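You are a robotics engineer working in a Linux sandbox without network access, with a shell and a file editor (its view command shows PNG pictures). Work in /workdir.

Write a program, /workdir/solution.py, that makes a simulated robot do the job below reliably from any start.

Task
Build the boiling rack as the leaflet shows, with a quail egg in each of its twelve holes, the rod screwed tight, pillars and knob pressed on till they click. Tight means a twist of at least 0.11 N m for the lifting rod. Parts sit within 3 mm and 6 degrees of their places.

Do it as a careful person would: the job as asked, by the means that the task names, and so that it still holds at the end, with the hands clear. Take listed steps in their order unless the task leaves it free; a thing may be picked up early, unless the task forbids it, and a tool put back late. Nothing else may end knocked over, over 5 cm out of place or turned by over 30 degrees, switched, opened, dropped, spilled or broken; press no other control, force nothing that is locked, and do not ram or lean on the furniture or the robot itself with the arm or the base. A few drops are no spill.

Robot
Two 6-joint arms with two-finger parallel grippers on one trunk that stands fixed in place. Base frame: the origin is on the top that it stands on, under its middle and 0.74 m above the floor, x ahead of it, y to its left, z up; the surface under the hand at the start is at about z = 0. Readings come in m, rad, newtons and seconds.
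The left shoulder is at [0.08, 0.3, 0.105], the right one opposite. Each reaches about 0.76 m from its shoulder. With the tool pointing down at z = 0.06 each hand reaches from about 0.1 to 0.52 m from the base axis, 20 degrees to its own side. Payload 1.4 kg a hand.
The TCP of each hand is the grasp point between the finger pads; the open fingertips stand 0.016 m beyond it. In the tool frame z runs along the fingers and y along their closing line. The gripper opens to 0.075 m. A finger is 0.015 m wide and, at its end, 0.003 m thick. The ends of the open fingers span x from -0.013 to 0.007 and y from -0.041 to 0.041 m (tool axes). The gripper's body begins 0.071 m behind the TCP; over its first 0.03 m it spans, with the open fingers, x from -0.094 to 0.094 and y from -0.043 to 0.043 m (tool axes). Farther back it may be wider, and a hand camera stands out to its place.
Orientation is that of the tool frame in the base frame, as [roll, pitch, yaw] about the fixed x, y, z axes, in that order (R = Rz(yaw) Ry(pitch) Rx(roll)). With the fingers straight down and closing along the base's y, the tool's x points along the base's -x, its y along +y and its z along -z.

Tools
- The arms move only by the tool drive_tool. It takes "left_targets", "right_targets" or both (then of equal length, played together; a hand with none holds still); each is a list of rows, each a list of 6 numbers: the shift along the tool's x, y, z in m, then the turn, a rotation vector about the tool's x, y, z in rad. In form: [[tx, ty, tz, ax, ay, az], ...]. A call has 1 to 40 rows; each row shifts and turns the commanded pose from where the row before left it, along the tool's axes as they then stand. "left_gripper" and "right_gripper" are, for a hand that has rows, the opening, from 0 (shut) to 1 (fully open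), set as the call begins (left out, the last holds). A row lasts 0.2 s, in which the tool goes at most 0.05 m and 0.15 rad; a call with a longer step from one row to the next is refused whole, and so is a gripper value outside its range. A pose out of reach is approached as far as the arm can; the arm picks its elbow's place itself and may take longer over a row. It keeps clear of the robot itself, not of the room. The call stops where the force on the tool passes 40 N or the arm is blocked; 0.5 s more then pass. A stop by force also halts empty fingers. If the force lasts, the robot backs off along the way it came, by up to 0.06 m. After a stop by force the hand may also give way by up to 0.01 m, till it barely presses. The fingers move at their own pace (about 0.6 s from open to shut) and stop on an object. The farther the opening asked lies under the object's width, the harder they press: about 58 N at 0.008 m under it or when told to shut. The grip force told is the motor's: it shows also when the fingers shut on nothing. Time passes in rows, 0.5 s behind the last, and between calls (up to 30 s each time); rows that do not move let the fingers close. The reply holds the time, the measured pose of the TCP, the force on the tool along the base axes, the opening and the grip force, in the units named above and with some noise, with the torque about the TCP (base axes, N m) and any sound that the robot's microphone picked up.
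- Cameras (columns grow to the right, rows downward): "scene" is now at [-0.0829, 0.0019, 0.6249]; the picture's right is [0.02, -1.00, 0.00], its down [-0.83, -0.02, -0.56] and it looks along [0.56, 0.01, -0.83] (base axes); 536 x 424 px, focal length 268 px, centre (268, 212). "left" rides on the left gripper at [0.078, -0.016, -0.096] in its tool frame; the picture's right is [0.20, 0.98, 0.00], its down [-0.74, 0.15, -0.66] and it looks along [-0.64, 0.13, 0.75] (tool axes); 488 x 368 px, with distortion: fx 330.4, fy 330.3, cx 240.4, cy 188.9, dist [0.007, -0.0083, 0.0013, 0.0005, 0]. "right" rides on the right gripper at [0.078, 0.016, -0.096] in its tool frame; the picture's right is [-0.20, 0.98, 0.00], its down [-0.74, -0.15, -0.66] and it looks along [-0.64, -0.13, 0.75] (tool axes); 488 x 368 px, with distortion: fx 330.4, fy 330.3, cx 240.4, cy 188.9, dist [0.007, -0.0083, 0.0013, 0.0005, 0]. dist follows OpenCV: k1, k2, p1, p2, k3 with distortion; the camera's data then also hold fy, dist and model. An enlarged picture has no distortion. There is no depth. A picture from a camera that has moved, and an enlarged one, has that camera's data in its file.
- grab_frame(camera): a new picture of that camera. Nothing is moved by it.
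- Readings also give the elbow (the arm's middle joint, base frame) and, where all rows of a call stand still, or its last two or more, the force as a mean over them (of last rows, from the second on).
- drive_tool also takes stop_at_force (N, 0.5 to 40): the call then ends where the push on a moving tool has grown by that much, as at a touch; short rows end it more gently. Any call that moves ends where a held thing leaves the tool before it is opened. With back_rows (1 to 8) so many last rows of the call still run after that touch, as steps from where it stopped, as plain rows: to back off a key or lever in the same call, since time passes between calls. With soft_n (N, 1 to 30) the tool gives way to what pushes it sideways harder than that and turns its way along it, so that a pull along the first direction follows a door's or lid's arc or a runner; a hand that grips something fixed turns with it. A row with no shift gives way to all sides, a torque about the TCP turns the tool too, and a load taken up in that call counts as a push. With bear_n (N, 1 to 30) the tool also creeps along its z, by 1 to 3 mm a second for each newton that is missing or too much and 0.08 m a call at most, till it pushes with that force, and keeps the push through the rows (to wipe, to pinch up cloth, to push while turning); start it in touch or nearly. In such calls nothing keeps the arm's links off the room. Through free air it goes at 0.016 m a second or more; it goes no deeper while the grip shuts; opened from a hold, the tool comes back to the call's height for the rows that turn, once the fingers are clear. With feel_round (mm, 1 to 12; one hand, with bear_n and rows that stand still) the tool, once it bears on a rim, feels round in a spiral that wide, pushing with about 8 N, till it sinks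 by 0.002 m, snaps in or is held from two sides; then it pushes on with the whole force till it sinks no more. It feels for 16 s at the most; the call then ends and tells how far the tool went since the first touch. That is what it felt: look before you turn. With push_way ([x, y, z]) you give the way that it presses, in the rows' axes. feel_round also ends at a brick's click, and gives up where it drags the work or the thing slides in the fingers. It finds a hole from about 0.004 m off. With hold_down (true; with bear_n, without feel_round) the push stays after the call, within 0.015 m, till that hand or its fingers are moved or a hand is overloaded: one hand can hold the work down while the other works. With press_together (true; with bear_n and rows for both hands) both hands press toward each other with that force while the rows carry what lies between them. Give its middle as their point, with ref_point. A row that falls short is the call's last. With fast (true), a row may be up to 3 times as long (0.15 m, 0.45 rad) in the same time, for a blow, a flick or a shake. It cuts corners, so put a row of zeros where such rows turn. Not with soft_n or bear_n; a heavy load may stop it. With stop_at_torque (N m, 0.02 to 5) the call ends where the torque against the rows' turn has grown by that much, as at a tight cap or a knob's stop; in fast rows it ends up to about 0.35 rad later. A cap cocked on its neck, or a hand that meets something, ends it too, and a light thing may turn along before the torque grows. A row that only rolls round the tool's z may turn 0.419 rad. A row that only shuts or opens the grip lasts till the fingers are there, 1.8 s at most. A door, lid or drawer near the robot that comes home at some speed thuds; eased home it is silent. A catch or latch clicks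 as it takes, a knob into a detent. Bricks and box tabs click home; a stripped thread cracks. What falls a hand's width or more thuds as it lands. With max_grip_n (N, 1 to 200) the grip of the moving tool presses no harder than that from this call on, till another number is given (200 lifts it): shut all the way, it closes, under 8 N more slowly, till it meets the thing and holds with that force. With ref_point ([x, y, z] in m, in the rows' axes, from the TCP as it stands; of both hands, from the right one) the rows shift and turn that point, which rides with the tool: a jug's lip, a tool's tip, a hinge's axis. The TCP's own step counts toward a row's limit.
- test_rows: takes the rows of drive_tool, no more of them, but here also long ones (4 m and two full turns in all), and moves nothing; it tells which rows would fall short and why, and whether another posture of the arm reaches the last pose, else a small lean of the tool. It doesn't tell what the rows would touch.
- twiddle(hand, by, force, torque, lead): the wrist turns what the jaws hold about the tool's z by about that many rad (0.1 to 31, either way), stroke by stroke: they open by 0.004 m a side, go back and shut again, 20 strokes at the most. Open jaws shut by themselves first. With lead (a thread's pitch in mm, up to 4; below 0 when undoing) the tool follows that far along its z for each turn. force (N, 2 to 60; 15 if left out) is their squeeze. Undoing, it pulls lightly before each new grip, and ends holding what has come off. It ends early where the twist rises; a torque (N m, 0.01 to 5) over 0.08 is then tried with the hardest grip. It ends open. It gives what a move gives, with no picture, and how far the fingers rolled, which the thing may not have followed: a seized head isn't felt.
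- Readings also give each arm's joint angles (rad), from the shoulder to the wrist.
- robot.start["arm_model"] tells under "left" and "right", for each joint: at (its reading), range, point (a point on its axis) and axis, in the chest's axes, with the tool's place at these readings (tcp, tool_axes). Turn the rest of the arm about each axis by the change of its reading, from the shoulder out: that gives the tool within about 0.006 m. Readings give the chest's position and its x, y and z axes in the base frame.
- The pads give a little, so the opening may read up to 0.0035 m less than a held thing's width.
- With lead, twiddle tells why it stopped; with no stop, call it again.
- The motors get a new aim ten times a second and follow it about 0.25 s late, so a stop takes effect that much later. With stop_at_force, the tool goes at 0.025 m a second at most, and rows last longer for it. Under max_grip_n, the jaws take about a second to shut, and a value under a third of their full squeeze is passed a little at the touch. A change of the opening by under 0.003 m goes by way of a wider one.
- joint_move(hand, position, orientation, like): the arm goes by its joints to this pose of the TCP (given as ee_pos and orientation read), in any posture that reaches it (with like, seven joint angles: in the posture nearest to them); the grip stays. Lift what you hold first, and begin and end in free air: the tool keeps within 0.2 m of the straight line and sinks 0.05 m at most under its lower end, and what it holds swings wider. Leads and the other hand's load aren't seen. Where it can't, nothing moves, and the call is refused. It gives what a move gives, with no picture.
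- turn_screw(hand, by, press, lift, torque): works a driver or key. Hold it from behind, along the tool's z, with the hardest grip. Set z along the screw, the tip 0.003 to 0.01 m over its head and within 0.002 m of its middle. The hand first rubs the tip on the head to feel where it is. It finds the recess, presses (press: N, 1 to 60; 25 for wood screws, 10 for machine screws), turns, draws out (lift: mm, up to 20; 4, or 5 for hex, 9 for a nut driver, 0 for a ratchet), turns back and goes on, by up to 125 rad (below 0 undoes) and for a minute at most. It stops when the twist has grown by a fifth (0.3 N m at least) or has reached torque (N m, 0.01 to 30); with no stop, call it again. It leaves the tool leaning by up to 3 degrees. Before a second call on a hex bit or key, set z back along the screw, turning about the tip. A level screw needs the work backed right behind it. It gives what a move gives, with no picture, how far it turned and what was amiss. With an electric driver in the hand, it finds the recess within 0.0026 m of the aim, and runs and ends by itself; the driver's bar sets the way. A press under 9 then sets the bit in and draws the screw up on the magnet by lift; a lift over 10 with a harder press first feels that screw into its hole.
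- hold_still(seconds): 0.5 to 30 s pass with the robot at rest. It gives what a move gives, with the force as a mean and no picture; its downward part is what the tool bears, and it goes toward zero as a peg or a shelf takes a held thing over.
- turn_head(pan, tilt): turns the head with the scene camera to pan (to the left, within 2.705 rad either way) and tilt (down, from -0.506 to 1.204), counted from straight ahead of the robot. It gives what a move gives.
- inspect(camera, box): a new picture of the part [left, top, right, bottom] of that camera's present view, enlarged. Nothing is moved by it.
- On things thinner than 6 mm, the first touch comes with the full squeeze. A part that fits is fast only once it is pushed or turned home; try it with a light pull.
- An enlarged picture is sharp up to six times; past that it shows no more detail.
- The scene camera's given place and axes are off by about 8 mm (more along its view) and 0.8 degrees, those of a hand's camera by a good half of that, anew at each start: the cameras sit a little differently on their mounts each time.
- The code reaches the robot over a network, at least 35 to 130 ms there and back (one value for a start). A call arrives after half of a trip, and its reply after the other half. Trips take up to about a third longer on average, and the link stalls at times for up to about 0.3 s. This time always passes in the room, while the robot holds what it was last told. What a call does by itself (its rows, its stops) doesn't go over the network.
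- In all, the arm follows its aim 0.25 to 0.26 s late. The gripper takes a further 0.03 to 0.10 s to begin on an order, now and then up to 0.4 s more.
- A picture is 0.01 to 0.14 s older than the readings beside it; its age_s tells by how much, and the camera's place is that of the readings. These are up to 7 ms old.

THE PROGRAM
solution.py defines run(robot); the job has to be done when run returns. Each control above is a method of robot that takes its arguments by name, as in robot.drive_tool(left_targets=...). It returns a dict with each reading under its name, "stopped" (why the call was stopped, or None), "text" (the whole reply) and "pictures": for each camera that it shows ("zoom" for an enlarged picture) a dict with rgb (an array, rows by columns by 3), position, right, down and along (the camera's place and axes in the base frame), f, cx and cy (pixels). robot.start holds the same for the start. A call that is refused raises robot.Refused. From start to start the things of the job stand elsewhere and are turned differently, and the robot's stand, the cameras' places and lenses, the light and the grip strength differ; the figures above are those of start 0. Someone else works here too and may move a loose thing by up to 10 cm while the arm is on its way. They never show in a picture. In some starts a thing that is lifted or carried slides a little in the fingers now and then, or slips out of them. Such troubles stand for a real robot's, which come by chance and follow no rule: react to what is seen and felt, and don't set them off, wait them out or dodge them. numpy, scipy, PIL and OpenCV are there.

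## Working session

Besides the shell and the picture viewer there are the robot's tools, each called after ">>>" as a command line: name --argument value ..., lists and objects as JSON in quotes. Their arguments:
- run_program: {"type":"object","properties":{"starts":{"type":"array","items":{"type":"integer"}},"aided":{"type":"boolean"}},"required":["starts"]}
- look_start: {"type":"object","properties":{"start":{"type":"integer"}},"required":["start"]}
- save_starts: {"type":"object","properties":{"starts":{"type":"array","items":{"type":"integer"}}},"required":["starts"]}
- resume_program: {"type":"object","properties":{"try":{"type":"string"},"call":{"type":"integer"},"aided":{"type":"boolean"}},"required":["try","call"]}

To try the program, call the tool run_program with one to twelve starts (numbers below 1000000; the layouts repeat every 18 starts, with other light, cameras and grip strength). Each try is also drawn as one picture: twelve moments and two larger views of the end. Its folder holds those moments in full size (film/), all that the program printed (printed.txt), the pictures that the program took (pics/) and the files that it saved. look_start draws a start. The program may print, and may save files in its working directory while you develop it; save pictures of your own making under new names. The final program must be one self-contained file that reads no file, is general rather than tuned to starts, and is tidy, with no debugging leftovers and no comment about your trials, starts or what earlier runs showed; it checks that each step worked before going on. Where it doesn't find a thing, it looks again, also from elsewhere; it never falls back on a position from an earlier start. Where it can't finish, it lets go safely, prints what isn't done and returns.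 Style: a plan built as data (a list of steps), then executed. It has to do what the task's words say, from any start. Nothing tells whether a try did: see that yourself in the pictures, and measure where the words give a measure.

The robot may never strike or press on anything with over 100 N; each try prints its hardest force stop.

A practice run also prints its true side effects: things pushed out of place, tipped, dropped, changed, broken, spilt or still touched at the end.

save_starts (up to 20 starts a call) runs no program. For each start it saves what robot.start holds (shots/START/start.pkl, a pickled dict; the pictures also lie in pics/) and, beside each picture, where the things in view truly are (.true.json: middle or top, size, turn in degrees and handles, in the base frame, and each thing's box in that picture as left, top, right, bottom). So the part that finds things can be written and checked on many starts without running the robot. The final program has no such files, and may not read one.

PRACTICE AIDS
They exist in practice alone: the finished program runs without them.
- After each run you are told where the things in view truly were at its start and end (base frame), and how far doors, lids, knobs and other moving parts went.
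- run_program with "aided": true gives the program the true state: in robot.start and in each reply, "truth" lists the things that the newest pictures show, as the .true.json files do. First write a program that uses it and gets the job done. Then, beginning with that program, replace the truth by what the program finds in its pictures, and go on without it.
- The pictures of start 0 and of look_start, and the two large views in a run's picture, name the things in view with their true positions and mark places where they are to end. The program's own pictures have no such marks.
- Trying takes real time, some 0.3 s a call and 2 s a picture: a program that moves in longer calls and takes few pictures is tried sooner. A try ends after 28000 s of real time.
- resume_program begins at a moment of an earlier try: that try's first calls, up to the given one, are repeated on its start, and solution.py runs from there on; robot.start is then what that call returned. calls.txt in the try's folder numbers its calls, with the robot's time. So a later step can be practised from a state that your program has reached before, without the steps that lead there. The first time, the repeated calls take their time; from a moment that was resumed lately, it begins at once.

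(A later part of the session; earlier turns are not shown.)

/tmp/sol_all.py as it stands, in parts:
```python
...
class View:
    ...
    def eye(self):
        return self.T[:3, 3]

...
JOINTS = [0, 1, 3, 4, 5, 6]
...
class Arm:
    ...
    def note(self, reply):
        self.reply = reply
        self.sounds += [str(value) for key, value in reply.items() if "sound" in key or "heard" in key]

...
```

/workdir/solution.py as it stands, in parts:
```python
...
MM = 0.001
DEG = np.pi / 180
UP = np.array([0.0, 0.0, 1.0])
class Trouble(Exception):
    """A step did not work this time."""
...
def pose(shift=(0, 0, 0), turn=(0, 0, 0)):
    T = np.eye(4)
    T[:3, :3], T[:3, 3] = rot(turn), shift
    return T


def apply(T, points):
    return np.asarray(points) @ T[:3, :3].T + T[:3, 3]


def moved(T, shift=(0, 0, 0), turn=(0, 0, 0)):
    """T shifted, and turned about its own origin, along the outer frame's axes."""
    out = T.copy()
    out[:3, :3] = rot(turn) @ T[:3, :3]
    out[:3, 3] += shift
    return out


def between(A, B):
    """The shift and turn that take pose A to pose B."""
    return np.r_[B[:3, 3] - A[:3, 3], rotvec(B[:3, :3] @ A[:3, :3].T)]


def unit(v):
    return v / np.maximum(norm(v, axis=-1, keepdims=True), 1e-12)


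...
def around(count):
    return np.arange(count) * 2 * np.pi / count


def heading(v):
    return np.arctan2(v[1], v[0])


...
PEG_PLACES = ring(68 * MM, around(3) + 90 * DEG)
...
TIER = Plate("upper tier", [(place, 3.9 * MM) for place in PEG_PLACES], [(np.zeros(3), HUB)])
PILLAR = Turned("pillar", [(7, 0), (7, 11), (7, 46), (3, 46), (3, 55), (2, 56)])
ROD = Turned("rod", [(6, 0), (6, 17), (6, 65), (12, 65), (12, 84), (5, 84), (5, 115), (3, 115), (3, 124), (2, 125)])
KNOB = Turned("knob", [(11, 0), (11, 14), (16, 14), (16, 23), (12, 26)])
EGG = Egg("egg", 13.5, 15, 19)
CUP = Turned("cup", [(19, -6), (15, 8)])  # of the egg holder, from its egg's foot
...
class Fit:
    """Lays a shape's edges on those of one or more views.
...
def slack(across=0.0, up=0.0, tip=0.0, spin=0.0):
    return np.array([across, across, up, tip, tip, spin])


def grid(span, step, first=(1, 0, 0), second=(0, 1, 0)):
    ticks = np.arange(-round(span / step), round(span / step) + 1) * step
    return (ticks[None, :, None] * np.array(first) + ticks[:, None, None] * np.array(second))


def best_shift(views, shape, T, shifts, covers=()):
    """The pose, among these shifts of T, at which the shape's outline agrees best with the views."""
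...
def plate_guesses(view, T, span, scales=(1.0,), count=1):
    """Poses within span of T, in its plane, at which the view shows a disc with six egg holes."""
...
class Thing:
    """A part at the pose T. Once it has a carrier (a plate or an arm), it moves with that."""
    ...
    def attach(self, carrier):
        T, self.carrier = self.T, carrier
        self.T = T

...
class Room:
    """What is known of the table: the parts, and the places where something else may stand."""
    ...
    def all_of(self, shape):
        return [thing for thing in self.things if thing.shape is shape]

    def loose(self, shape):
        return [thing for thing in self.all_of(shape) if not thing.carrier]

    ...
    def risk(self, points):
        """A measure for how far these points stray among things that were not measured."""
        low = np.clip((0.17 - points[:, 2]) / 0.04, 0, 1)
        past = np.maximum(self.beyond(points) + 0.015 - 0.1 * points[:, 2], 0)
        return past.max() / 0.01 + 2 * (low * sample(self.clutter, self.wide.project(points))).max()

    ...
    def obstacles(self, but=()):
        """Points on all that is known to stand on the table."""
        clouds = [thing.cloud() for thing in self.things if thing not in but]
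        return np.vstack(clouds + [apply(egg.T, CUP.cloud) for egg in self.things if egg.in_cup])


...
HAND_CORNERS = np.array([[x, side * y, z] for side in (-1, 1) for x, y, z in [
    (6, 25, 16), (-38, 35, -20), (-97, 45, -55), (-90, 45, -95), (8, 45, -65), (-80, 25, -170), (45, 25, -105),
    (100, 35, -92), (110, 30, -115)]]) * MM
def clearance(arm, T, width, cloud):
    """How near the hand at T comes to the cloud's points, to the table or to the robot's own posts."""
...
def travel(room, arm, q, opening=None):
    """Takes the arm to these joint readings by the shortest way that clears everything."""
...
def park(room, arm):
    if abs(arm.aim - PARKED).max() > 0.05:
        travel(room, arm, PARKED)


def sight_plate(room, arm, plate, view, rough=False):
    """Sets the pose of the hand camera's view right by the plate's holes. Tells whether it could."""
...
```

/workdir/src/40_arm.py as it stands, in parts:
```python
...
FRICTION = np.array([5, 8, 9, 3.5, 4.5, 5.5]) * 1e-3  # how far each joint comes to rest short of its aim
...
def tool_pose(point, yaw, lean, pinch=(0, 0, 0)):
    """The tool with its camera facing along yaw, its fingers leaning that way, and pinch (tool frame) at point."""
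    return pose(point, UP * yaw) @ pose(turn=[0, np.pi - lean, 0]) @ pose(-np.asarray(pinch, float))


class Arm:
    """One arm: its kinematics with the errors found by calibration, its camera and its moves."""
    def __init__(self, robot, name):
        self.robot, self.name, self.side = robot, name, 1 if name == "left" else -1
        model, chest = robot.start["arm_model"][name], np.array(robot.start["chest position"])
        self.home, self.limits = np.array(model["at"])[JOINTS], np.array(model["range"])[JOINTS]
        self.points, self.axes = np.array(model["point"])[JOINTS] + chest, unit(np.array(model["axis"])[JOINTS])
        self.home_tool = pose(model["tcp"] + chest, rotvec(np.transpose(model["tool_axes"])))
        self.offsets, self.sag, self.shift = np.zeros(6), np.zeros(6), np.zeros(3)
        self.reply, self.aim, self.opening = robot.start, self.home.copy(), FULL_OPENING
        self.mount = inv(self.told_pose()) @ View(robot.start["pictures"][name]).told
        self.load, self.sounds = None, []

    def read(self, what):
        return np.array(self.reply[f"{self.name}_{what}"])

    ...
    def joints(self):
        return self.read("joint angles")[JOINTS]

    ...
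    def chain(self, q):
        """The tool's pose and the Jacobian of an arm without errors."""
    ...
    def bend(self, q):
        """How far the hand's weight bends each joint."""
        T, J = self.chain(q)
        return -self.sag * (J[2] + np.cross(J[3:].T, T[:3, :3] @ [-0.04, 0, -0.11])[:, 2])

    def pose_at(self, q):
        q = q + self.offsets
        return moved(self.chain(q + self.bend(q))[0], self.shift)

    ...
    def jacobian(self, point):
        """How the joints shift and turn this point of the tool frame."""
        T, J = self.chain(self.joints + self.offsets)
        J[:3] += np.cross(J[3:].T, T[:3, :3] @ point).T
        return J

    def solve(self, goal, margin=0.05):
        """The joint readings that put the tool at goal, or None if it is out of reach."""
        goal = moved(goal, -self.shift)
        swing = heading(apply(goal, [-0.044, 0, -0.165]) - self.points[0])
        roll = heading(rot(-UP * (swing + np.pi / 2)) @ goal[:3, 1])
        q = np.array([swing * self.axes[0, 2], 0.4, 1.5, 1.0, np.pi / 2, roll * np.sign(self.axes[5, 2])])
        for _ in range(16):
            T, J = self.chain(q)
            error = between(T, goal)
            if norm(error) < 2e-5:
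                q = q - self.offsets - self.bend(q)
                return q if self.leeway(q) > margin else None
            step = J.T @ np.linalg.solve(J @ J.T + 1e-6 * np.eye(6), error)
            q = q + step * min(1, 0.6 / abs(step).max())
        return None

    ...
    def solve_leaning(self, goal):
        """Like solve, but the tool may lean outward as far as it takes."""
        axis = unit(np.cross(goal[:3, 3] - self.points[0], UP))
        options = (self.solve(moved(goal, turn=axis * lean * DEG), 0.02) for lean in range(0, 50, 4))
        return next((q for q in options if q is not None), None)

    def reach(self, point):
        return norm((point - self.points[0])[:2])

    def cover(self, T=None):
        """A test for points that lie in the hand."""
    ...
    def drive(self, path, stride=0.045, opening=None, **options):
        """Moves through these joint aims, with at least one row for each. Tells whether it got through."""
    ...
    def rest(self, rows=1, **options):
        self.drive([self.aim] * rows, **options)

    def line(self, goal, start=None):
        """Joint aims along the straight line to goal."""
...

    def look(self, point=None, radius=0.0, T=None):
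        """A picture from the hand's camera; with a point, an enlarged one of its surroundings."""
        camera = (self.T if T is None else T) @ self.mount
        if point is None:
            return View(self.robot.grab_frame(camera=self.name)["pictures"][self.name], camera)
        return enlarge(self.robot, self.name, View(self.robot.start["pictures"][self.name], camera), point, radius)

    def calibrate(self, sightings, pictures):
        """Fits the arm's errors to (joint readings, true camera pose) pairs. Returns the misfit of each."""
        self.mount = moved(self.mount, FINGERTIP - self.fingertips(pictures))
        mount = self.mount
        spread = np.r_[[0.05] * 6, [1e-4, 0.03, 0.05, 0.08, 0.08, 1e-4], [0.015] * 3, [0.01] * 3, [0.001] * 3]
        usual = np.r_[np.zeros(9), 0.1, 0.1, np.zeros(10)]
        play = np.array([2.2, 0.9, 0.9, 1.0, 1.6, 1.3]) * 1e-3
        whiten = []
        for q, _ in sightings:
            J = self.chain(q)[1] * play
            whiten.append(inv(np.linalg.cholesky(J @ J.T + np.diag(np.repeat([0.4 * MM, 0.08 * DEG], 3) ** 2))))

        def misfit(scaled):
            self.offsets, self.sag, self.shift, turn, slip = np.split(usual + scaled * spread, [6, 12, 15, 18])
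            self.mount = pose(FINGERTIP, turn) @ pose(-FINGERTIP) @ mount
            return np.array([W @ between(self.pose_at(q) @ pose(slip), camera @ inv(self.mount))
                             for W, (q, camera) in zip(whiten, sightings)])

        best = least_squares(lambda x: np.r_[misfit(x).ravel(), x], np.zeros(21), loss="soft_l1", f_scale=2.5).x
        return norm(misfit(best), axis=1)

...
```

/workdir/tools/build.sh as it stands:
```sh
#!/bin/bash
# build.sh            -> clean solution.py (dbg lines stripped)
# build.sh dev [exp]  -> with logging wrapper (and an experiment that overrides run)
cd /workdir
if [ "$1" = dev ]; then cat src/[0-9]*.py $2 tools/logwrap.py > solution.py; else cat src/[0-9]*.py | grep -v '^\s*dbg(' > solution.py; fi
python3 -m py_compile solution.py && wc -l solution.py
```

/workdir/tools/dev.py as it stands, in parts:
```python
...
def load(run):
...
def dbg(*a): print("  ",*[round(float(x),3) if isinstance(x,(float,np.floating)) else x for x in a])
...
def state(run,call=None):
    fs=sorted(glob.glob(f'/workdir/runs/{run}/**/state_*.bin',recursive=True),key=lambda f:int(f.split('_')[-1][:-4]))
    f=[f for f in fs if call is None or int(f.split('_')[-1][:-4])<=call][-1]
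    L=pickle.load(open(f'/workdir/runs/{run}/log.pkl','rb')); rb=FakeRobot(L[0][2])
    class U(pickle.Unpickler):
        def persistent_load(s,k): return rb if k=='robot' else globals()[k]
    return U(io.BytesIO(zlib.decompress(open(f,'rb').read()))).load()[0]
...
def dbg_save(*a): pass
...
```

```bash
cd /workdir && python3 - <<'E'
p='src/40_arm.py'; s=open(p).read()
s=s.replace("self.offsets, self.sag, self.shift = np.zeros(6), np.zeros(6), np.zeros(3)\n","self.offsets, self.sag, self.shift, self.tip = np.zeros(6), np.zeros(6), np.zeros(3), np.zeros(3)\n        self.lag = FRICTION.copy()\n")
s=s.replace("return moved(self.chain(q + self.bend(q))[0], self.shift)","T = self.chain(q + self.bend(q))[0]\n        return moved(T, self.shift + T[:3, :3] @ self.tip)")
s=s.replace("goal = moved(goal, -self.shift)","goal = moved(goal, -self.shift - goal[:3, :3] @ self.tip)")
s=s.replace("self.shift, turn, slip = np","self.shift, turn, self.tip = np").replace("self.pose_at(q) @ pose(slip), camera","self.pose_at(q), camera").replace("[0.01] * 3, [0.001] * 3]","[0.01] * 3, [0.002] * 3]")
s=s.replace('''    def look(self, point=None''','''    def glide(self, goal, stride=0.012, **options):
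        """Goes straight to goal, aiming each joint as much beyond as its friction takes."""
        path, aims = [self.joints] + self.line(goal, self.T), []
        lead = np.clip(self.aim - self.joints, -FRICTION, FRICTION)
        for before, q in zip(path, path[1:]):
            lead = np.where(abs(q - before) > 1.5e-3, np.sign(q - before) * FRICTION, lead)
            aims.append(q + lead)
        return self.drive(aims, stride, **options)

    def settle(self, target, tolerance):
        """Joints stick and slip: each that is off its target takes a new run-up, till it stops there."""
        for _ in range(5):
            off = abs(target - self.joints) > np.maximum(tolerance, 1.1e-3)
            if not off.any():
                break
            aim = np.where(off, target + self.lag, self.aim)
            self.drive([aim - 5 * FRICTION * off] * 2 + [aim])
            dbg("settle", (off * (target - self.joints) * 1e3).round(1), "lag", (self.lag * 1e3).round(1))
            self.lag = np.clip(self.lag + 0.3 * off * (target - self.joints), 0, 2 * FRICTION)

    def nudge(self, point, shift, tolerance, height_too):
        """Shifts a point of the tool finely, by the wrist. The rest of the way is the shoulder's alone."""
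        J = self.jacobian(point)[:3]
        used = [1, max((3, 4), key=lambda j: abs(unit(J[:, j]) @ self.T[:3, 0])), 5]
        if abs(np.linalg.solve(J[:, used], shift)[2]) > 0.04:
            used = [1, 3, 4]
        change, allowed = np.zeros(6), np.full(6, np.inf)
        change[used], allowed[used] = np.linalg.solve(J[:, used], shift), tolerance / norm(J[:, used], axis=0)
        allowed[1] = 0.8 * MM / norm(J[:, 1]) if height_too else np.inf
        allowed[5] = min(allowed[5], 4e-3) if 5 in used else np.inf
        self.settle(self.joints + change, allowed)

    def off_course(self, point, shift):
        """What is left of this shift of a point of the tool when the shoulder alone has done its height."""
        way = self.jacobian(point)[:3, 1]
        return shift - way * shift[2] / way[2]

    def sink(self, point, depth, **options):
        """Lowers a point of the tool by the shoulder alone, so that the other joints stay where they stick."""
        aim = self.aim.copy()
        aim[1] = self.joints[1] + FRICTION[1] - depth / self.jacobian(point)[2, 1]
        return self.drive([aim], 3 * MM, **options)

    def look(self, point=None''')
open(p,'w').write(s)
E
cat > src/70_hands.py <<'E'
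# ---------------------------------------------------------------- picking up and setting in

class Grip:
    """How a kind of part is held. Lengths are given in mm.

    height: where it is pinched, over its foot; pinch: that point in the tool frame; gap: the air on each side
    between the open fingers; rise: how far it is lifted straight where it stood, and where it is set in.
    """

    def __init__(self, height, pinch, width, gap, force, rise):
        self.height, self.pinch, self.width = height * MM, np.array(pinch) * MM, width * MM
        self.opening, self.force, self.rise = (width + 2 * gap) * MM, force, np.array(rise) * MM

    def tool(self, T, yaw, lean):
        return tool_pose(apply(T, UP * self.height), yaw, lean, self.pinch)


GRIPS = {
    PILLAR: Grip(28, (-1, 0, 2), 14, 8, 200, (25, 25)),
    EGG: Grip(15, (1, 0, 11), 27, 5.5, 5, (25, 20)),
    TIER: Grip(10.5, (0, 0, 9), 24, 8, 200, (25, 22)),
    ROD: Grip(76, (0, 0, 9), 24, 7, 200, (18, 74)),
    KNOB: Grip(18.5, (-1, 0, 5), 32, 7, 200, (25, 20)),
}
YAWS = around(24)


def posture_costs(room, arm, thing, T, lean, rise):
    """For each of YAWS: how awkward it is to hold the thing at T with that yaw and this lean."""
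    grip, cloud = GRIPS[thing.shape], room.obstacles(but=[thing])
    offset = cloud - apply(T, UP * grip.height)
    cloud = cloud[(offset[:, 2] > -5 * MM) | (norm(offset[:, :2], axis=1) > 0.05)]
    costs = np.full(len(YAWS), np.inf)
    for i, yaw in enumerate(YAWS):
        aside = abs((yaw - heading(T[:3, 3] - arm.points[0]) + np.pi) % (2 * np.pi) - np.pi)
        poses = [moved(grip.tool(T, yaw, lean), UP * rise * part) for part in (1, 0.5, 0)]
        high = arm.solve(poses[0]) if aside < 2 else None
        low = None if high is None else arm.solve(poses[-1])
        if low is not None:
            gap = min(clearance(arm, tool, grip.opening, cloud) for tool in poses)
            leeway = min(arm.leeway(high), arm.leeway(low), low[2] - 0.35)
            costs[i] = ((max(0.012 - gap, 0) / 0.0035) ** 2 + room.risk(apply(poses[-1], HAND_CORNERS))
                        + 8 * max(0.14 - leeway, 0) + 0.2 * aside ** 2 + 2 * arm.reach(T[:3, 3]))
    return costs


def plan_carry(room, thing, goals, arms):
    """The best way to carry a standing thing to one of the goals: (cost, arm, lean, yaw there, goal, yaw at goal)."""
    best, rise = (np.inf,), GRIPS[thing.shape].rise
    for lean in np.array([0, 6, 12, -8, 18, 24, -16, 30, 36, 42]) * DEG:
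        for arm in arms:
            if 3 * abs(lean) + 2 * arm.reach(thing.middle) + 2 * min(arm.reach(g[:3, 3]) for g in goals) > best[0]:
                continue
            taking = posture_costs(room, arm, thing, thing.T, lean, rise[0])
            for index, goal in enumerate(goals if np.isfinite(taking).any() else []):
                total = 3 * abs(lean) + taking[:, None] + posture_costs(room, arm, thing, goal, lean, rise[1])
                turns = YAWS - YAWS[:, None]
                if thing.shape is TIER:
                    amiss = (heading(goal[:, 0]) - heading(thing.T[:, 0]) - turns + 60 * DEG) % (120 * DEG) - 60 * DEG
                    total, turns = np.where(abs(amiss) < 8 * DEG, total, np.inf), turns + amiss
                i, j = np.unravel_index(np.argmin(total), total.shape)
                if total[i, j] < best[0]:
                    best = total[i, j], arm, lean, YAWS[j] - turns[i, j], index, YAWS[j]
    dbg("plan", thing.shape.name, thing.middle, best[0], *([best[1].name, np.array(best[2:])[[0, 1, 3]] / DEG, best[4]] if best[1:] else []))
    return best


def see_standing(room, arm, thing, T, span):
    """The pose of a thing near T, as the hand's camera sees it."""
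    shape, middle = thing.shape, Thing(thing.shape, T).middle
    view = arm.look(middle, max(0.5 * shape.height, shape.radius) + span + 4 * MM)
    covers = room.covers(middle, but=[thing])
    if isinstance(shape, Plate):
        T = plate_guesses(view, T, 0.02)[0] if span > 5 * MM else T
        T = Fit([view], shape, T, slack(0.01, 0.01, 0.02, 0.1), covers, 4 * MM).T
    else:
        T = best_shift([view], shape, T, grid(span, span / 25, view.T[:3, 0], view.T[:3, 1]), covers)
        T = Fit([view], shape, T, slack(span, span, 0.004), covers).T
    covers += [Thing(CUP, T).cover()] * thing.in_cup
    fit = Fit([view], shape, T, slack(span, span, 0.004, 0.02), covers, 0.8 * MM)
    dbg("see", shape.name, "share", fit.share, fit.count, "off", between(thing.T, fit.T) * [1e3, 1e3, 1e3, 57.3, 57.3, 57.3])
    if fit.share < 0.4 or fit.count < 25:
        raise Trouble(f"the {shape.name} isn't where it was")
    return fit.T


def pick(room, arm, thing, yaw, lean):
    grip = GRIPS[thing.shape]
    tool = grip.tool(thing.T, yaw, lean)
    back = UP * (thing.shape.height - grip.height + 0.03) if thing.shape is not ROD else UP * 0.018
    travel(room, arm, arm.solve_leaning(moved(tool, back)), grip.opening + 0.012 * (thing.shape is ROD))
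    seen = see_standing(room, arm, thing, thing.T, 14 * MM)
    arm.glide(grip.tool(seen, yaw, lean), opening=grip.opening)
    for _ in range(4):
        seen = see_standing(room, arm, thing, seen, 4 * MM)
        shift = apply(seen, UP * grip.height) - apply(arm.T, grip.pinch)
        dbg("pick error", shift @ arm.T[:3, :3] / MM)
        if np.all(abs(shift @ arm.T[:3, :3]) < np.array([1.5, 0.25 if thing.shape is EGG else 0.7, 1.2]) * MM):
            break
        arm.nudge(grip.pinch, shift, 0.9 * MM, True)
    arm.rest(2, opening=0, max_grip_n=grip.force)
    dbg("gripped", arm.width / MM, arm.read("finger_force"))
    thing.T, arm.load = seen, thing
    thing.attach(arm)
    arm.glide(moved(arm.T, UP * grip.rise[0]))
    see_load(room, arm)


def see_load(room, arm):
    """Measures how the held part sits in the fingers."""
    thing, shape = arm.load, arm.load.shape
    if arm.width < GRIPS[shape].width - 6 * MM:
        raise Trouble(f"the {shape.name} isn't in the hand")
    view = arm.look(thing.middle, max(0.5 * shape.height, shape.radius) + 6 * MM)
    covers, tip = [arm.cover()], 0.002 if shape is EGG else 0.03
    T = Fit([view], shape, thing.T, slack(2 * MM, 2 * MM, tip, 0.03), covers).T
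    fit = Fit([view], shape, T, slack(2 * MM, 2 * MM, tip, 0.03), covers, 0.8 * MM)
    dbg("load", shape.name, "share", fit.share, fit.count, "moved", between(thing.local, inv(arm.T) @ fit.T) * [1e3, 1e3, 1e3, 57.3, 57.3, 57.3], "pinch", apply(inv(arm.T) @ fit.T, UP * GRIPS[shape].height) / MM)
    thing.T = fit.T


def load_pose(room, arm, plate):
    """Where the held part truly is, by a look at the plate."""
    view = arm.look()
    if not sight_plate(room, arm, plate, view):
        raise Trouble("the rack isn't where it was")
    return view.T @ inv(arm.mount) @ arm.load.local


def line_up(room, arm, plate, goal, air, tolerance):
    """Brings the held part's foot this much air above goal, so that sinking takes it there. Returns the air left."""
    for _ in range(8):
        foot, T = arm.load.local[:3, 3], load_pose(room, arm, plate)
        shift, turn = goal - T[:3, 3], np.cross(T[:3, 2], UP)
        aside = arm.off_course(foot, shift)
        dbg("line up", aside / MM, "air", -shift[2] / MM, "tilt", turn / DEG)
        if abs(shift[2] + air) > 0.5 * air or norm(aside) > 4 * MM or norm(turn) > 1.5 * DEG:
            step = shift + UP * air - arm.off_course(foot, UP * air)
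            arm.glide(moved(arm.load.T, step, turn) @ inv(arm.load.local))
        elif norm(aside) > tolerance:
            arm.nudge(foot, shift, 0.5 * tolerance, False)
        else:
            return -shift[2]
    raise Trouble(f"the {arm.load.shape.name} can't be lined up")


def let_go(arm, rise):
    thing, arm.load = arm.load, None
    thing.attach(None)
    arm.rest(2, opening=GRIPS[thing.shape].opening)
    arm.drive([arm.solve_leaning(moved(arm.T, UP * rise * part)) for part in (0.3, 0.6, 1)], 0.015)


E
python3 - <<'E'
p='/workdir/tools/logwrap.py'; s=open(p).read()
s+='''def dbg_load(robot):
    class U(_pickle.Unpickler):
        def persistent_load(s, k): return robot if k == "robot" else globals()[k]
    room, extra = U(_io.BytesIO(_zlib.decompress(_b64.b64decode(_STATE)))).load()
    now = robot.start
    robot.start = _pickle.loads(_zlib.decompress(_b64.b64decode(_START)))
    robot.log[0] = ("start", {}, robot.start)
    for arm in room.arms:
        arm.__dict__ = {**Arm(robot, arm.name).__dict__, **arm.__dict__}
    room.__dict__ = {**Room(robot).__dict__, **room.__dict__}
    return room, extra
def dbg_truth(room, point, name=""):
    ts = [t for t in _R.truth or [] if name in t["name"]]
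    if ts:
        t = min(ts, key=lambda t: norm(np.array(t["centre"]) - point))
        dbg("TRUTH", t["name"], t["centre"], "yaw", t["yaw"], "tilt", t.get("tilt"), t.get("foot_top_z"), {k: v for k, v in t.items() if k not in ("name", "centre", "yaw", "tilt", "foot_top_z", "size", "box")})
'''
open(p,'w').write(s)
E
cat > tools/embed.py <<'E'
#!/usr/bin/env python3
# embed.py RUN CALL : append the saved state of that moment to solution.py (development only)
import sys,base64,pickle,zlib,numpy as np
run,call=sys.argv[1:3]
st=pickle.load(open(f'/workdir/runs/{run}/log.pkl','rb'))[0][2]
for p in st['pictures'].values(): p['rgb']=np.zeros_like(p['rgb'])
with open('/workdir/solution.py','a') as f:
    f.write('_STATE = %r\n'%base64.b64encode(open(f'/workdir/runs/{run}/state_{call}.bin','rb').read()))
    f.write('_START = %r\n'%base64.b64encode(zlib.compress(pickle.dumps(st))))
E
chmod +x tools/embed.py
cat > exp/e4.py <<'E'
def force(arm, tag):
    r = arm.reply
    dbg(tag, "F", arm.read("ft_force"), "M", arm.read("torque"), "pos", arm.T[:3, 3] / MM, "aim-q", (arm.aim - arm.joints) * 1e3, "w", arm.width / MM)
def run(robot):
    room, _ = dbg_load(robot)
    for k in range(3):
        thing = room.loose(PILLAR)[0]
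        free = [p for p in PEG_PLACES if not [t for t in room.all_of(PILLAR) if t.carrier and norm(t.local[:3, 3] - p) < 0.01]]
        goals = [room.base.T @ pose(p) for p in free]
        _, arm, lean, yaw, i, yaw2 = plan_carry(room, thing, goals, room.arms)
        for other in room.arms:
            if other is not arm: park(room, other)
        pick(room, arm, thing, yaw, lean)
        dbg_truth(room, thing.middle, "pillar")
        grip = GRIPS[PILLAR]
        travel(room, arm, arm.solve(moved(grip.tool(goals[i], yaw2, lean), UP * grip.rise[1])))
        see_load(room, arm)
        air = line_up(room, arm, room.base, goals[i][:3, 3] + UP * 9.5 * MM, 3.5 * MM, 0.35 * MM)
        room.look(thing.middle, 0.04); dbg_truth(room, thing.middle, "pillar"); force(arm, "before")
        arm.sink(thing.local[:3, 3], air + 3 * MM); force(arm, "sunk")
        dbg((load_pose(room, arm, room.base)[:3, 3] - goals[i][:3, 3]) / MM)
        if k == 0:
            for _ in range(14):
                ok = arm.drive(arm.line(moved(arm.pose_at(arm.aim), -UP * 2 * MM))); force(arm, "step")
                if not ok or abs(arm.read("ft_force")[2]) > 30: break
        elif k == 1:
            arm.rest(15, bear_n=25, push_way=(-UP @ arm.T[:3, :3]).tolist()); force(arm, "bear")
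        else:
            arm.rest(5, bear_n=25, feel_round=3, push_way=(-UP @ arm.T[:3, :3]).tolist()); force(arm, "feel")
        dbg([k for k in arm.reply if not k.startswith(("left", "right"))])
        see_load(room, arm)
        dbg((load_pose(room, arm, room.base)[:3, 3] - goals[i][:3, 3]) / MM)
        dbg_truth(room, thing.middle, "pillar"); dbg_truth(room, thing.middle, "base")
        if k == 0: arm.drive([arm.joints])
        else: arm.aim = arm.joints; arm.rest()
        force(arm, "relaxed")
        let_go(arm, 0.05); force(arm, "up")
        thing.T = goals[i]; thing.attach(room.base)
        arm.look(); dbg_truth(room, thing.middle, "pillar"); dbg_truth(room, thing.middle, "base")
        dbg_save(room)
E
tools/build.sh dev exp/e4.py && tools/embed.py 006_start0 101; ls -la solution.py
cat > /tmp/t6.py <<'E'
exec(open('/workdir/tools/dev.py').read())
import time
room=state('006_start0')
for a in room.arms: a.tip=np.zeros(3)
for t in room.loose(PILLAR):
    t0=time.time(); plan_carry(room,t,[room.base.T@pose(p) for p in PEG_PLACES],room.arms); print(time.time()-t0)
E
python3 /tmp/t6.py
```

```text
1301 solution.py
-rw-r--r-- 1 agent agent 950409 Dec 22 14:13 solution.py
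   plan pillar [ 0.264 -0.244  0.028] 1.096 right [ 0. 15. 60.] 1
0.38843750953674316
   plan pillar [ 0.441 -0.114  0.028] 1.94 right [ 0. 90. 60.] 1
0.7055647373199463
   plan pillar [0.47  0.021 0.028] 3.789 left [ 42.   0. 315.] 0
3.3984923362731934
```

>>> resume_program --try "006_start0" --call 101 --aided true

```text
start 0: the program ran to its end; ended at 144 s after 45 calls; force stops 0; side effects: er pillar is still touched; picture: runs/007_start0/film.png
truly, at the start (base frame, m): egg rack base middle [0.277, 0.055, 0.016], turned -95.0 degrees; upper egg tier middle [0.396, 0.265, 0.01], turned 102.0 degrees; fresh quail egg middle [0.164, 0.29, 0.023], turned 133.0 degrees; fresh quail egg middle [0.213, 0.296, 0.023], turned 145.0 degrees; fresh quail egg middle [0.169, 0.24, 0.023], turned 56.0 degrees; fresh quail egg middle [0.219, 0.246, 0.023], turned -171.0 degrees; fresh quail egg middle [0.175, 0.191, 0.023], turned 12.0 degrees; fresh quail egg middle [0.225, 0.196, 0.023], turned -140.0 degrees; fresh quail egg middle [0.138, -0.108, 0.023], turned 4.0 degrees; fresh quail egg middle [0.187, -0.101, 0.023], turned 10.0 degrees; fresh quail egg middle [0.145, -0.157, 0.023], turned 13.0 degrees; fresh quail egg middle [0.194, -0.15, 0.023], turned 119.0 degrees; fresh quail egg middle [0.152, -0.207, 0.023], turned -132.0 degrees; fresh quail egg middle [0.201, -0.2, 0.023], turned 69.0 degrees; rack pillar middle [0.478, 0.031, 0.028], turned 116.0 degrees; rack pillar middle [0.443, -0.104, 0.036], turned -7.0 degrees
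truly, at the end (base frame, m): egg rack base middle [0.277, 0.055, 0.016], turned -95.0 degrees; upper egg tier middle [0.396, 0.265, 0.01], turned 102.0 degrees; fresh quail egg middle [0.164, 0.29, 0.023], turned 133.0 degrees; fresh quail egg middle [0.213, 0.296, 0.023], turned 145.0 degrees; fresh quail egg middle [0.169, 0.24, 0.023], turned 56.0 degrees; fresh quail egg middle [0.219, 0.246, 0.023], turned -171.0 degrees; fresh quail egg middle [0.175, 0.191, 0.023], turned 12.0 degrees; fresh quail egg middle [0.225, 0.196, 0.023], turned -140.0 degrees; fresh quail egg middle [0.138, -0.108, 0.023], turned 4.0 degrees; fresh quail egg middle [0.187, -0.101, 0.023], turned 10.0 degrees; fresh quail egg middle [0.145, -0.157, 0.023], turned 13.0 degrees; fresh quail egg middle [0.194, -0.15, 0.023], turned 119.0 degrees; fresh quail egg middle [0.152, -0.207, 0.023], turned -132.0 degrees; fresh quail egg middle [0.201, -0.2, 0.023], turned 69.0 degrees; rack pillar middle [0.478, 0.031, 0.028], turned 116.0 degrees; rack pillar middle [0.237, 0.0, 0.057], turned -82.0 degrees
```

```bash
cd /workdir; cut -c1-220 runs/007_start0/printed.txt; ls runs/007_start0/pics/*.png | xargs -n1 basename | tr '\n' ' '
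```

```text
  0: plan pillar [ 0.26 -0.24  0.03] 1.096 right [ 0. 15. 60.] 1
  2: see pillar share 0.692 189 off [ 0.58 -0.54 -3.   -0.5  -0.19  0.01]
  4: see pillar share 0.802 272 off [ 1.01 -0.67 -3.27 -0.55 -0.14  0.  ]
  4: pick error [-1.43 -0.15  0.31]
  5: gripped 12.8 58.6
  7: load pillar share 0.716 151 moved [-1.07 -0.67  2.07 -0.38  1.61  0.03] pinch [-4.77 -0.81  3.02]
  7: TRUTH rack pillar [0.443, -0.104, 0.036] yaw -7.0 tilt 0 [0.008, 0.064] {}
  9: load pillar share 0.735 161 moved [ 0.08  0.08 -0.27 -0.1  -0.2   0.01] pinch [-4.6  -0.78  2.75]
  10: sight base share 0.977 208 [ 0.93  0.92 -1.56  0.04  0.03  0.08]
  10: line up [-0.85  2.34  0.  ] air 16.868 tilt [ 0.75 -0.29  0.  ]
  12: sight base share 0.983 172 [-0.37  3.14 -0.12  0.39 -0.05  0.26]
  12: line up [0.09 3.2  0.  ] air 1.117 tilt [ 0.85 -0.43  0.  ]
  14: sight base share 0.967 174 [-0.17  2.52 -0.89  0.21  0.05  0.19]
  14: line up [1.17 1.27 0.  ] air 2.726 tilt [ 0.39 -0.15  0.  ]
  15: settle [-0.   0.   0.  -2.   0.   0.5] lag [5.  8.  9.  3.5 4.5 5.5]
  16: settle [-0.  0.  0. -2.  0. -0.] lag [5.  8.  9.  2.9 4.5 5.6]
  17: settle [-0.  0.  0.  6.  0. -0.] lag [5.  8.  9.  2.3 4.5 5.6]
  18: settle [-0.  0.  0.  3.  0. -0.] lag [5.  8.  9.  4.1 4.5 5.6]
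  19: settle [-0.  0.  0.  5.  0. -0.] lag [5.  8.  9.  5.  4.5 5.6]
  20: sight base share 0.99 202 [-0.36  2.76 -1.01  0.17 -0.    0.25]
  20: line up [-0.35 -4.62  0.  ] air 5.421 tilt [-0.88  0.37  0.  ]
  22: sight base share 0.995 189 [ 1.37  1.24 -1.34  0.1   0.02  0.07]
  22: line up [ 1.11 -0.87  0.  ] air 4.486 tilt [-0.06  0.15  0.  ]
  23: settle [ 0.  0.  0. -0. -0. -3.] lag [5.  8.  9.  6.4 4.5 5.6]
  24: settle [ 0.   0.  -0.  -8.1 -0.  -0. ] lag [5.  8.  9.  6.4 4.5 4.7]
  25: settle [ 0.   0.  -0.  -1.1 -0.  -0. ] lag [5.  8.  9.  4.  4.5 4.7]
  26: settle [ 0.   0.  -0.  -1.1 -0.  -2. ] lag [5.  8.  9.  3.7 4.5 4.7]
  27: settle [ 0.   0.  -0.   0.9 -0.  -0. ] lag [5.  8.  9.  3.3 4.5 4.1]
  28: sight base share 0.989 182 [ 0.36  1.97 -1.31  0.2   0.12  0.13]
  28: line up [-0.97  1.96  0.  ] air 3.446 tilt [ 0.32  0.19 -0.  ]
  29: settle [ 0.   0.   0.  -4.4  0.8  0. ] lag [5.  8.  9.  3.6 4.5 4.1]
  30: settle [ 0.   0.   0.   0.6 -0.   0. ] lag [5.  8.  9.  2.3 4.7 4.1]
  31: settle [ 0.   0.  -0.   0.   0.8  0. ] lag [5.  8.  9.  2.5 4.7 4.1]
  32: settle [ 0.   0.  -0.   0.6 -0.   0. ] lag [5.  8.  9.  2.5 5.  4.1]
  33: settle [ 0.   0.  -0.   0.  -4.2  0. ] lag [5.  8.  9.  2.7 5.  4.1]
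  34: sight base share 0.989 179 [ 0.58  2.46 -0.68  0.28 -0.11  0.23]
  34: line up [-0.39  1.1   0.  ] air 2.586 tilt [ 0.02 -0.14  0.  ]
  35: settle [ 0.   0.   0.  -2.9  0.   1.2] lag [5.  8.  9.  2.7 3.7 4.1]
  36: settle [ 0.   0.  -0.   9.1  0.  -0. ] lag [5.  8.  9.  1.8 3.7 4.5]
  37: settle [ 0.   0.  -0.   2.1  0.  -0. ] lag [5.  8.  9.  4.5 3.7 4.5]
  38: settle [ 0.   0.  -0.   4.1  0.  -0. ] lag [5.  8.  9.  5.1 3.7 4.5]
  39: settle [ 0.   0.  -0.  -0.9  0.  -0. ] lag [5.  8.  9.  6.4 3.7 4.5]
  40: sight base share 0.995 181 [ 0.09  2.22 -0.68  0.19  0.09  0.14]
  40: line up [-0.08  0.43  0.  ] air 1.873 tilt [-0.08  0.03  0.  ]
  41: settle [-0.   0.   0.  -5.2  0.  -1.9] lag [5.  8.  9.  6.1 3.7 4.5]
  42: settle [ 0.   0.   0.  -1.2  0.  -0. ] lag [5.  8.  9.  4.5 3.7 3.9]
  43: settle [ 0.   0.   0.  -3.2  0.   2.1] lag [5.  8.  9.  4.2 3.7 3.9]
  44: settle [ 0.   0.   0.   1.8 -0.  -0. ] lag [5.  8.  9.  3.2 3.7 4.6]
  45: settle [ 0.   0.   0.   3.8 -0.  -0. ] lag [5.  8.  9.  3.7 3.7 4.6]
Traceback (most recent call last):
  File "solution.py", line 1266, in run
    _run(r)
    ~~~~^^^
  File "solution.py", line 1218, in run
    air = line_up(room, arm, room.base, goals[i][:3, 3] + UP * 9.5 * MM, 3.5 * MM, 0.35 * MM)
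  File "solution.py", line 1191, in line_up
    raise Trouble(f"the {arm.load.shape.name} can't be lined up")
<run_path>.Trouble: the pillar can't be lined up

real 72 cpu 2 calls 45
                                                                                                                                                                                                                            
119_zoom.png 121_zoom.png 125_zoom.png 127_zoom.png 128_right.png 130_right.png 133_right.png 140_right.png 142_right.png 149_right.png 155_right.png 162_right.png 
```

```bash
cd /workdir; cat > /tmp/t7.py <<'E'
exec(open('/workdir/tools/dev.py').read())
L=pickle.load(open('/workdir/runs/007_start0/log.pkl','rb'))
q0=None
for i,(n,k,r) in enumerate(L):
    if i>=13 and n=='drive_tool':
        q=np.array(r['right_joint angles'])[JOINTS]; 
        if q0 is None: q0=q; p0=np.array(r['right_ee_pos'])
        print(i,((q-q0)*1e3).round(0),((r['right_ee_pos']-p0)*1e3).round(1),r['right_ft_force'],r['t'])
print(r['text'])
E
python3 /tmp/t7.py; cat exp/e2.py | sed -n 1,60p
```

```text
13 [0. 0. 0. 0. 0. 0.] [0. 0. 0.] [0.5, -1.0, -2.1] 111.5
15 [  2.  -2. -11.  -4.   0. -10.] [2.1 2.9 2.6] [-0.7, -2.4, -1.3] 112.9
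16 [  3.  -2. -11.  -4.  -4.  -8.] [1.  3.5 2.5] [-1.6, -0.6, -0.8] 114.1
17 [  3.  -2. -11. -12.  -2.  -7.] [2.4 5.4 2.4] [-0.5, -1.7, -0.4] 115.3
18 [  5.  -2. -11.  -9.  -4.  -7.] [1.4 4.9 2.5] [1.2, 0.8, 0.5] 116.5
19 [  5.  -2. -11. -11.  -2.  -7.] [1.6 5.2 2.5] [1.5, 1.5, -0.8] 117.7
21 [  0.  -2.  -4.  -2.   2. -10.] [1.7 0.6 1.1] [0.7, 1.7, 1.0] 118.7
23 [  0.  -2.  -4.   3.   3. -42.] [ 2.6 -1.3  1.2] [1.0, 1.2, -0.2] 120.1
24 [ -2.  -2.  -2.   7.   3. -42.] [ 2.1 -3.   0.8] [-0.1, 1.2, -1.2] 121.3
25 [ -2.  -2.   1.   0.   3. -38.] [ 2.4 -2.1  0. ] [-1.4, -1.7, 0.0] 122.5
26 [ -4.  -2.   1.   0.   3. -43.] [ 3.1 -2.5  0.2] [0.2, 0.9, -0.4] 123.7
27 [ -2.  -2.   1.  -2.   3. -40.] [ 2.8 -1.8  0.4] [0.5, 1.3, -0.6] 124.9
29 [ -2.  -4.   1.  -2.  -7. -40.] [ 1.5 -0.8  0.4] [1.2, 1.5, -1.5] 126.3
30 [ -4.  -2.   1.  -7.  -4. -40.] [ 2.8 -0.5  0. ] [0.1, 1.9, 0.7] 127.5
31 [ -4.  -4.   7. -11.  -7. -42.] [ 2.4 -0.8 -1.2] [1.0, 0.4, 0.0] 128.7
32 [ -4.  -4.   3.  -7.  -4. -42.] [ 2.7 -1.   0.1] [1.0, 1.8, 0.0] 129.9
33 [ -2.  -4.   5.  -9.  -2. -42.] [ 2.5 -1.1 -0.8] [0.6, 1.0, -0.5] 131.1
35 [ -5.  -4.   5.  -9.  -2. -21.] [ 2.4 -1.1 -0.8] [0.2, -0.9, -0.8] 132.5
36 [ -4.  -4.   8. -21.  -2. -17.] [ 3.1  1.3 -1.5] [1.3, 2.0, 0.5] 133.7
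37 [ -4.  -4.   8. -14.  -2. -17.] [ 2.1 -0.1 -1.2] [1.3, 1.9, -0.8] 134.9
38 [ -4.  -4.   8. -16.  -2. -17.] [ 2.4  0.1 -1.3] [-0.2, 0.1, -1.3] 136.1
39 [ -2.  -4.   7. -11.  -2. -17.] [ 1.7 -0.8 -1.3] [0.1, -0.2, -1.0] 137.3
41 [ 0. -2.  5. -7. -2. -8.] [ 0.8 -0.4 -0.7] [-1.1, -2.3, -2.0] 138.7
42 [ -2.  -4.   5. -11.  -2.  -5.] [ 1.6  0.1 -0.4] [1.6, 2.3, -0.5] 139.9
43 [ -4.  -4.   3.  -9.  -2. -12.] [ 2.1  0.1 -0.2] [-1.5, -1.5, -1.2] 141.1
44 [ -4.  -4.   5. -14.   0.  -7.] [ 2.5  0.7 -0.8] [-0.5, -1.4, -0.5] 142.3
45 [ -2.  -4.   5. -16.   0.  -7.] [ 2.5  1.  -0.5] [2.1, 3.3, -0.1] 143.5
t: 143.5
left_ee_pos: [0.2588, 0.3421, 0.2726]
left_orientation: [3.136, 0.593, -2.941]
left_ft_force: [1.1, -0.1, -0.4]
left_torque: [0.0, -0.01, 0.02]
left_width: 0.0748
left_finger_force: 0.0
left_joint angles: [-0.208, -0.45, 0.0, 1.606, 1.391, 1.573, -0.005]
left_elbow: [-0.0331, 0.2783, 0.3431]
right_ee_pos: [0.2312, 0.0075, 0.0579]
right_orientation: [3.116, 0.072, -2.148]
right_ft_force: [2.1, 3.3, -0.1]
right_torque: [0.04, 0.02, -0.02]
right_width: 0.0128
right_finger_force: 58.3
right_joint angles: [1.047, 0.431, 0.0, 1.557, 1.082, 1.55, 0.052]
right_elbow: [0.1257, -0.1836, 0.3454]
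right joints allow a turn about the tool's z of: [2.094, -2.094]
chest position: [0.0, -0.0, 0.1051]
chest axes: [[1.0, 0.0, 0.0], [0.0, 1.0, 0.0], [0.0, 0.0, 1.0]]
head pan, tilt: [0.024, 0.974]
def run(robot):
    g=Rig(robot); rng=np.random.default_rng(1)
    T=robot.start['truth']; base=np.array(T[0]['centre']); tier=np.array(T[1]['centre'])
    mode={0.277:0,0.355:1,0.273:3,0.269:6,0.238:7}[T[0]['centre'][0]]
    park={h:np.array([-0.2,-0.45,1.6,1.4,1.57,0]) for h in g.K}
    up={h:g.K[h].at+np.array([0,-0.15,-0.05,0,0,0]) for h in g.K}
    g.go({h:[up[h],park[h]] for h in g.K})
    def proj(p,X):
        d=X-p['position']; z=d@p['along']; return np.array([p['cx']+p['f']*(d@p['right'])/z,p['cy']+p['f']*(d@p['down'])/z]),z
    def zoom(cam,p,X,rad):
        u,z=proj(p,np.array(X)); H,W=p['rgb'].shape[:2]; b=min(H/2,p['f']*rad/z); a=b*W/H
        u=np.clip(u,[a,b],[W-a,H-b])
        return g.call('inspect',camera=cam,box=[int(u[0]-a),int(u[1]-b),int(u[0]+a),int(u[1]+b)])
    grab=lambda c:g.call('grab_frame',camera=c)['pictures'][c]
    lift=np.array([0,-0.2,-0.1,0,0,0])
    def to(h,p,R,**k):
        q=g.K[h].ik(np.array(p),R,g.K[h].at)
        if q is None: print('no ik',h,p); return False
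        g.go({h:[g.qc[h]+lift,q+lift,q,q]},**k); return True
    if mode==0:
        h='right'
        for X,rad,z in (([0.273,-0.235,0.028],0.04,0.075),([0.423,-0.262,0.071],0.075,0.13),([0.554,-0.224,0.013],0.03,0.17),([0.277,0.055,0.02],0.025,0.07)):
            X=np.array(X); hd=np.arctan2(X[1]+0.3,X[0]-0.06); d=np.array([np.cos(hd),np.sin(hd),0])
            if to(h,np.r_[(X-d*(0.07 if z<0.15 else 0.15))[:2],z],Rdown(hd,0.45)):
                p=grab(h); zoom(h,p,X,rad)
        zoom(h,p,[0.238,-0.001,0.02],0.02)
        zoom(h,p,[0.277,0.055,0.02],0.05)
        g.go({h:[g.qc[h]+lift,park[h]]})
        h='left'
        for X,rad,z in (([0.396,0.265,0.01],0.035,0.07),([0.187,-0.101,0.023],0.035,0.06)):
            X=np.array(X); hd=np.arctan2(X[1]-0.3,X[0]-0.06); d=np.array([np.cos(hd),np.sin(hd),0])
            if to(h,np.r_[(X-d*0.07)[:2],z],Rdown(hd,0.45)):
                p=grab(h); zoom(h,p,X,rad)
    elif mode==6:
        sc=grab('scene'); zoom('scene',sc,base,0.09)
        to('left',base+[-0.06,0.11,0.09],Rdown(-1.0,0.6))
        for yaw,gr in ((-0.5,1),(0.0,1),(0.57,1),(0.57,0.35),(0.57,0),(1.2,0.35),(2.14,1),(2.14,0.35),(2.14,0),(2.7,1)):
            X=base+[0.02,-0.04,0.07]
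            if to('right',X,Rdown(yaw,0),right_gripper=gr):
                grab('right'); p=grab('left'); zoom('left',p,X+[0,0,0.02],0.06); zoom('scene',sc,X+[0,0,0.08],0.14)
    else:
        h='right'; K=g.K[h]; hd=np.arctan2(base[1]+0.3,base[0]-0.06)
        p0=np.r_[base[:2]-0.02*np.array([np.cos(hd),np.sin(hd)]),0.075]; R0=Rdown(hd,0.05)
        to(h,p0,R0); q0=g.qc[h].copy()
        d=np.array([7,14,14,6,8,8])*1e-3
        J=K.fk(q0,True)[2]; sg=np.sign(np.linalg.solve(J,[0,0,-1,0,0,0])+1e-3); print(sg,np.linalg.solve(J,[0,0,-1,0,0,0]))
        pats={1:[[-3,-3,0,0],[-3,-2,-1,0,0]],3:[[2,-1.75,1.5,-1.25,1,-0.75,0],[2.5,-2,1.5,-1,0]],7:[[2.2,-2,1.8,-1.6,1.45,-1.3,1.15,-1,0.85,-0.7,0],[0,0]]}[mode]
        for pat in pats:
            for i in range(12):
                p=p0+rng.normal(size=3)*0.0015
                q=K.ik(p,R0,q0)
                g.go({h:[q+a*d*sg for a in pat]}); grab(h)
                if i==0: g.call('hold_still',seconds=0.5); grab(h)
                q=K.ik(p-[0,0,0.005],R0,q0)
                g.go({h:[q,q]}); grab(h)
    g.save()
```

```bash
cd /workdir && cat > exp/e5.py <<'E'
def run(robot):
    room, _ = dbg_load(robot)
    arm = room.arms[1]
    q = arm.solve(tool_pose(room.base.middle + [-0.02, -0.03, 0.05], 60 * DEG, 0.03))
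    travel(room, arm, q)
    out = []
    def rec(tag, pic=False):
        if pic: arm.look()
        out.append((tag, arm.aim - q, arm.joints - q, len(_R.log) - 1, pic))
    e = np.eye(6) * 1e-3
    for i in range(8): arm.rest(); rec("rest", True)
    for i in range(3): arm.note(robot.hold_still(seconds=1)); rec("hold", True)
    for i in range(8): arm.drive([q - 30 * e[5], q]); rec("j6", True)
    for i in range(12): arm.drive([q - 20 * e[3]] * 2 + [q]); rec("j4", True)
    for i in list(range(1, 20)) + list(range(20, -1, -1)): arm.drive([q + i * e[3]]); rec("ramp4", True)
    for i in range(1, 22): arm.drive([q + i * e[1]]); rec("ramp2", True)
    _pickle.dump((q, out), open("out.pkl", "wb"))
E
tools/build.sh dev exp/e5.py && tools/embed.py 006_start0 101
```

```text
1278 solution.py
```

>>> resume_program --try "006_start0" --call 101 --aided true

```text
start 0: the program ran to its end; ended at 196 s after 185 calls; force stops 0; side effects: none; picture: runs/008_start0/film.png
truly, at the start (base frame, m): egg rack base middle [0.277, 0.055, 0.016], turned -95.0 degrees; upper egg tier middle [0.396, 0.265, 0.01], turned 102.0 degrees; fresh quail egg middle [0.164, 0.29, 0.023], turned 133.0 degrees; fresh quail egg middle [0.213, 0.296, 0.023], turned 145.0 degrees; fresh quail egg middle [0.169, 0.24, 0.023], turned 56.0 degrees; fresh quail egg middle [0.219, 0.246, 0.023], turned -171.0 degrees; fresh quail egg middle [0.175, 0.191, 0.023], turned 12.0 degrees; fresh quail egg middle [0.225, 0.196, 0.023], turned -140.0 degrees; fresh quail egg middle [0.138, -0.108, 0.023], turned 4.0 degrees; fresh quail egg middle [0.187, -0.101, 0.023], turned 10.0 degrees; fresh quail egg middle [0.145, -0.157, 0.023], turned 13.0 degrees; fresh quail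 egg middle [0.194, -0.15, 0.023], turned 119.0 degrees; fresh quail egg middle [0.152, -0.207, 0.023], turned -132.0 degrees; fresh quail egg middle [0.201, -0.2, 0.023], turned 69.0 degrees; rack pillar middle [0.478, 0.031, 0.028], turned 116.0 degrees; rack pillar middle [0.443, -0.104, 0.036], turned -7.0 degrees
truly, at the end (base frame, m): egg rack base middle [0.277, 0.055, 0.016], turned -95.0 degrees; upper egg tier middle [0.396, 0.265, 0.01], turned 102.0 degrees; fresh quail egg middle [0.164, 0.29, 0.023], turned 133.0 degrees; fresh quail egg middle [0.213, 0.296, 0.023], turned 145.0 degrees; fresh quail egg middle [0.169, 0.24, 0.023], turned 56.0 degrees; fresh quail egg middle [0.219, 0.246, 0.023], turned -171.0 degrees; fresh quail egg middle [0.175, 0.191, 0.023], turned 12.0 degrees; fresh quail egg middle [0.225, 0.196, 0.023], turned -140.0 degrees; fresh quail egg middle [0.138, -0.108, 0.023], turned 4.0 degrees; fresh quail egg middle [0.187, -0.101, 0.023], turned 10.0 degrees; fresh quail egg middle [0.145, -0.157, 0.023], turned 13.0 degrees; fresh quail egg middle [0.194, -0.15, 0.023], turned 119.0 degrees; fresh quail egg middle [0.152, -0.207, 0.023], turned -132.0 degrees; fresh quail egg middle [0.201, -0.2, 0.023], turned 69.0 degrees; rack pillar middle [0.478, 0.031, 0.028], turned 116.0 degrees; rack pillar middle [0.443, -0.104, 0.036], turned -7.0 degrees
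```

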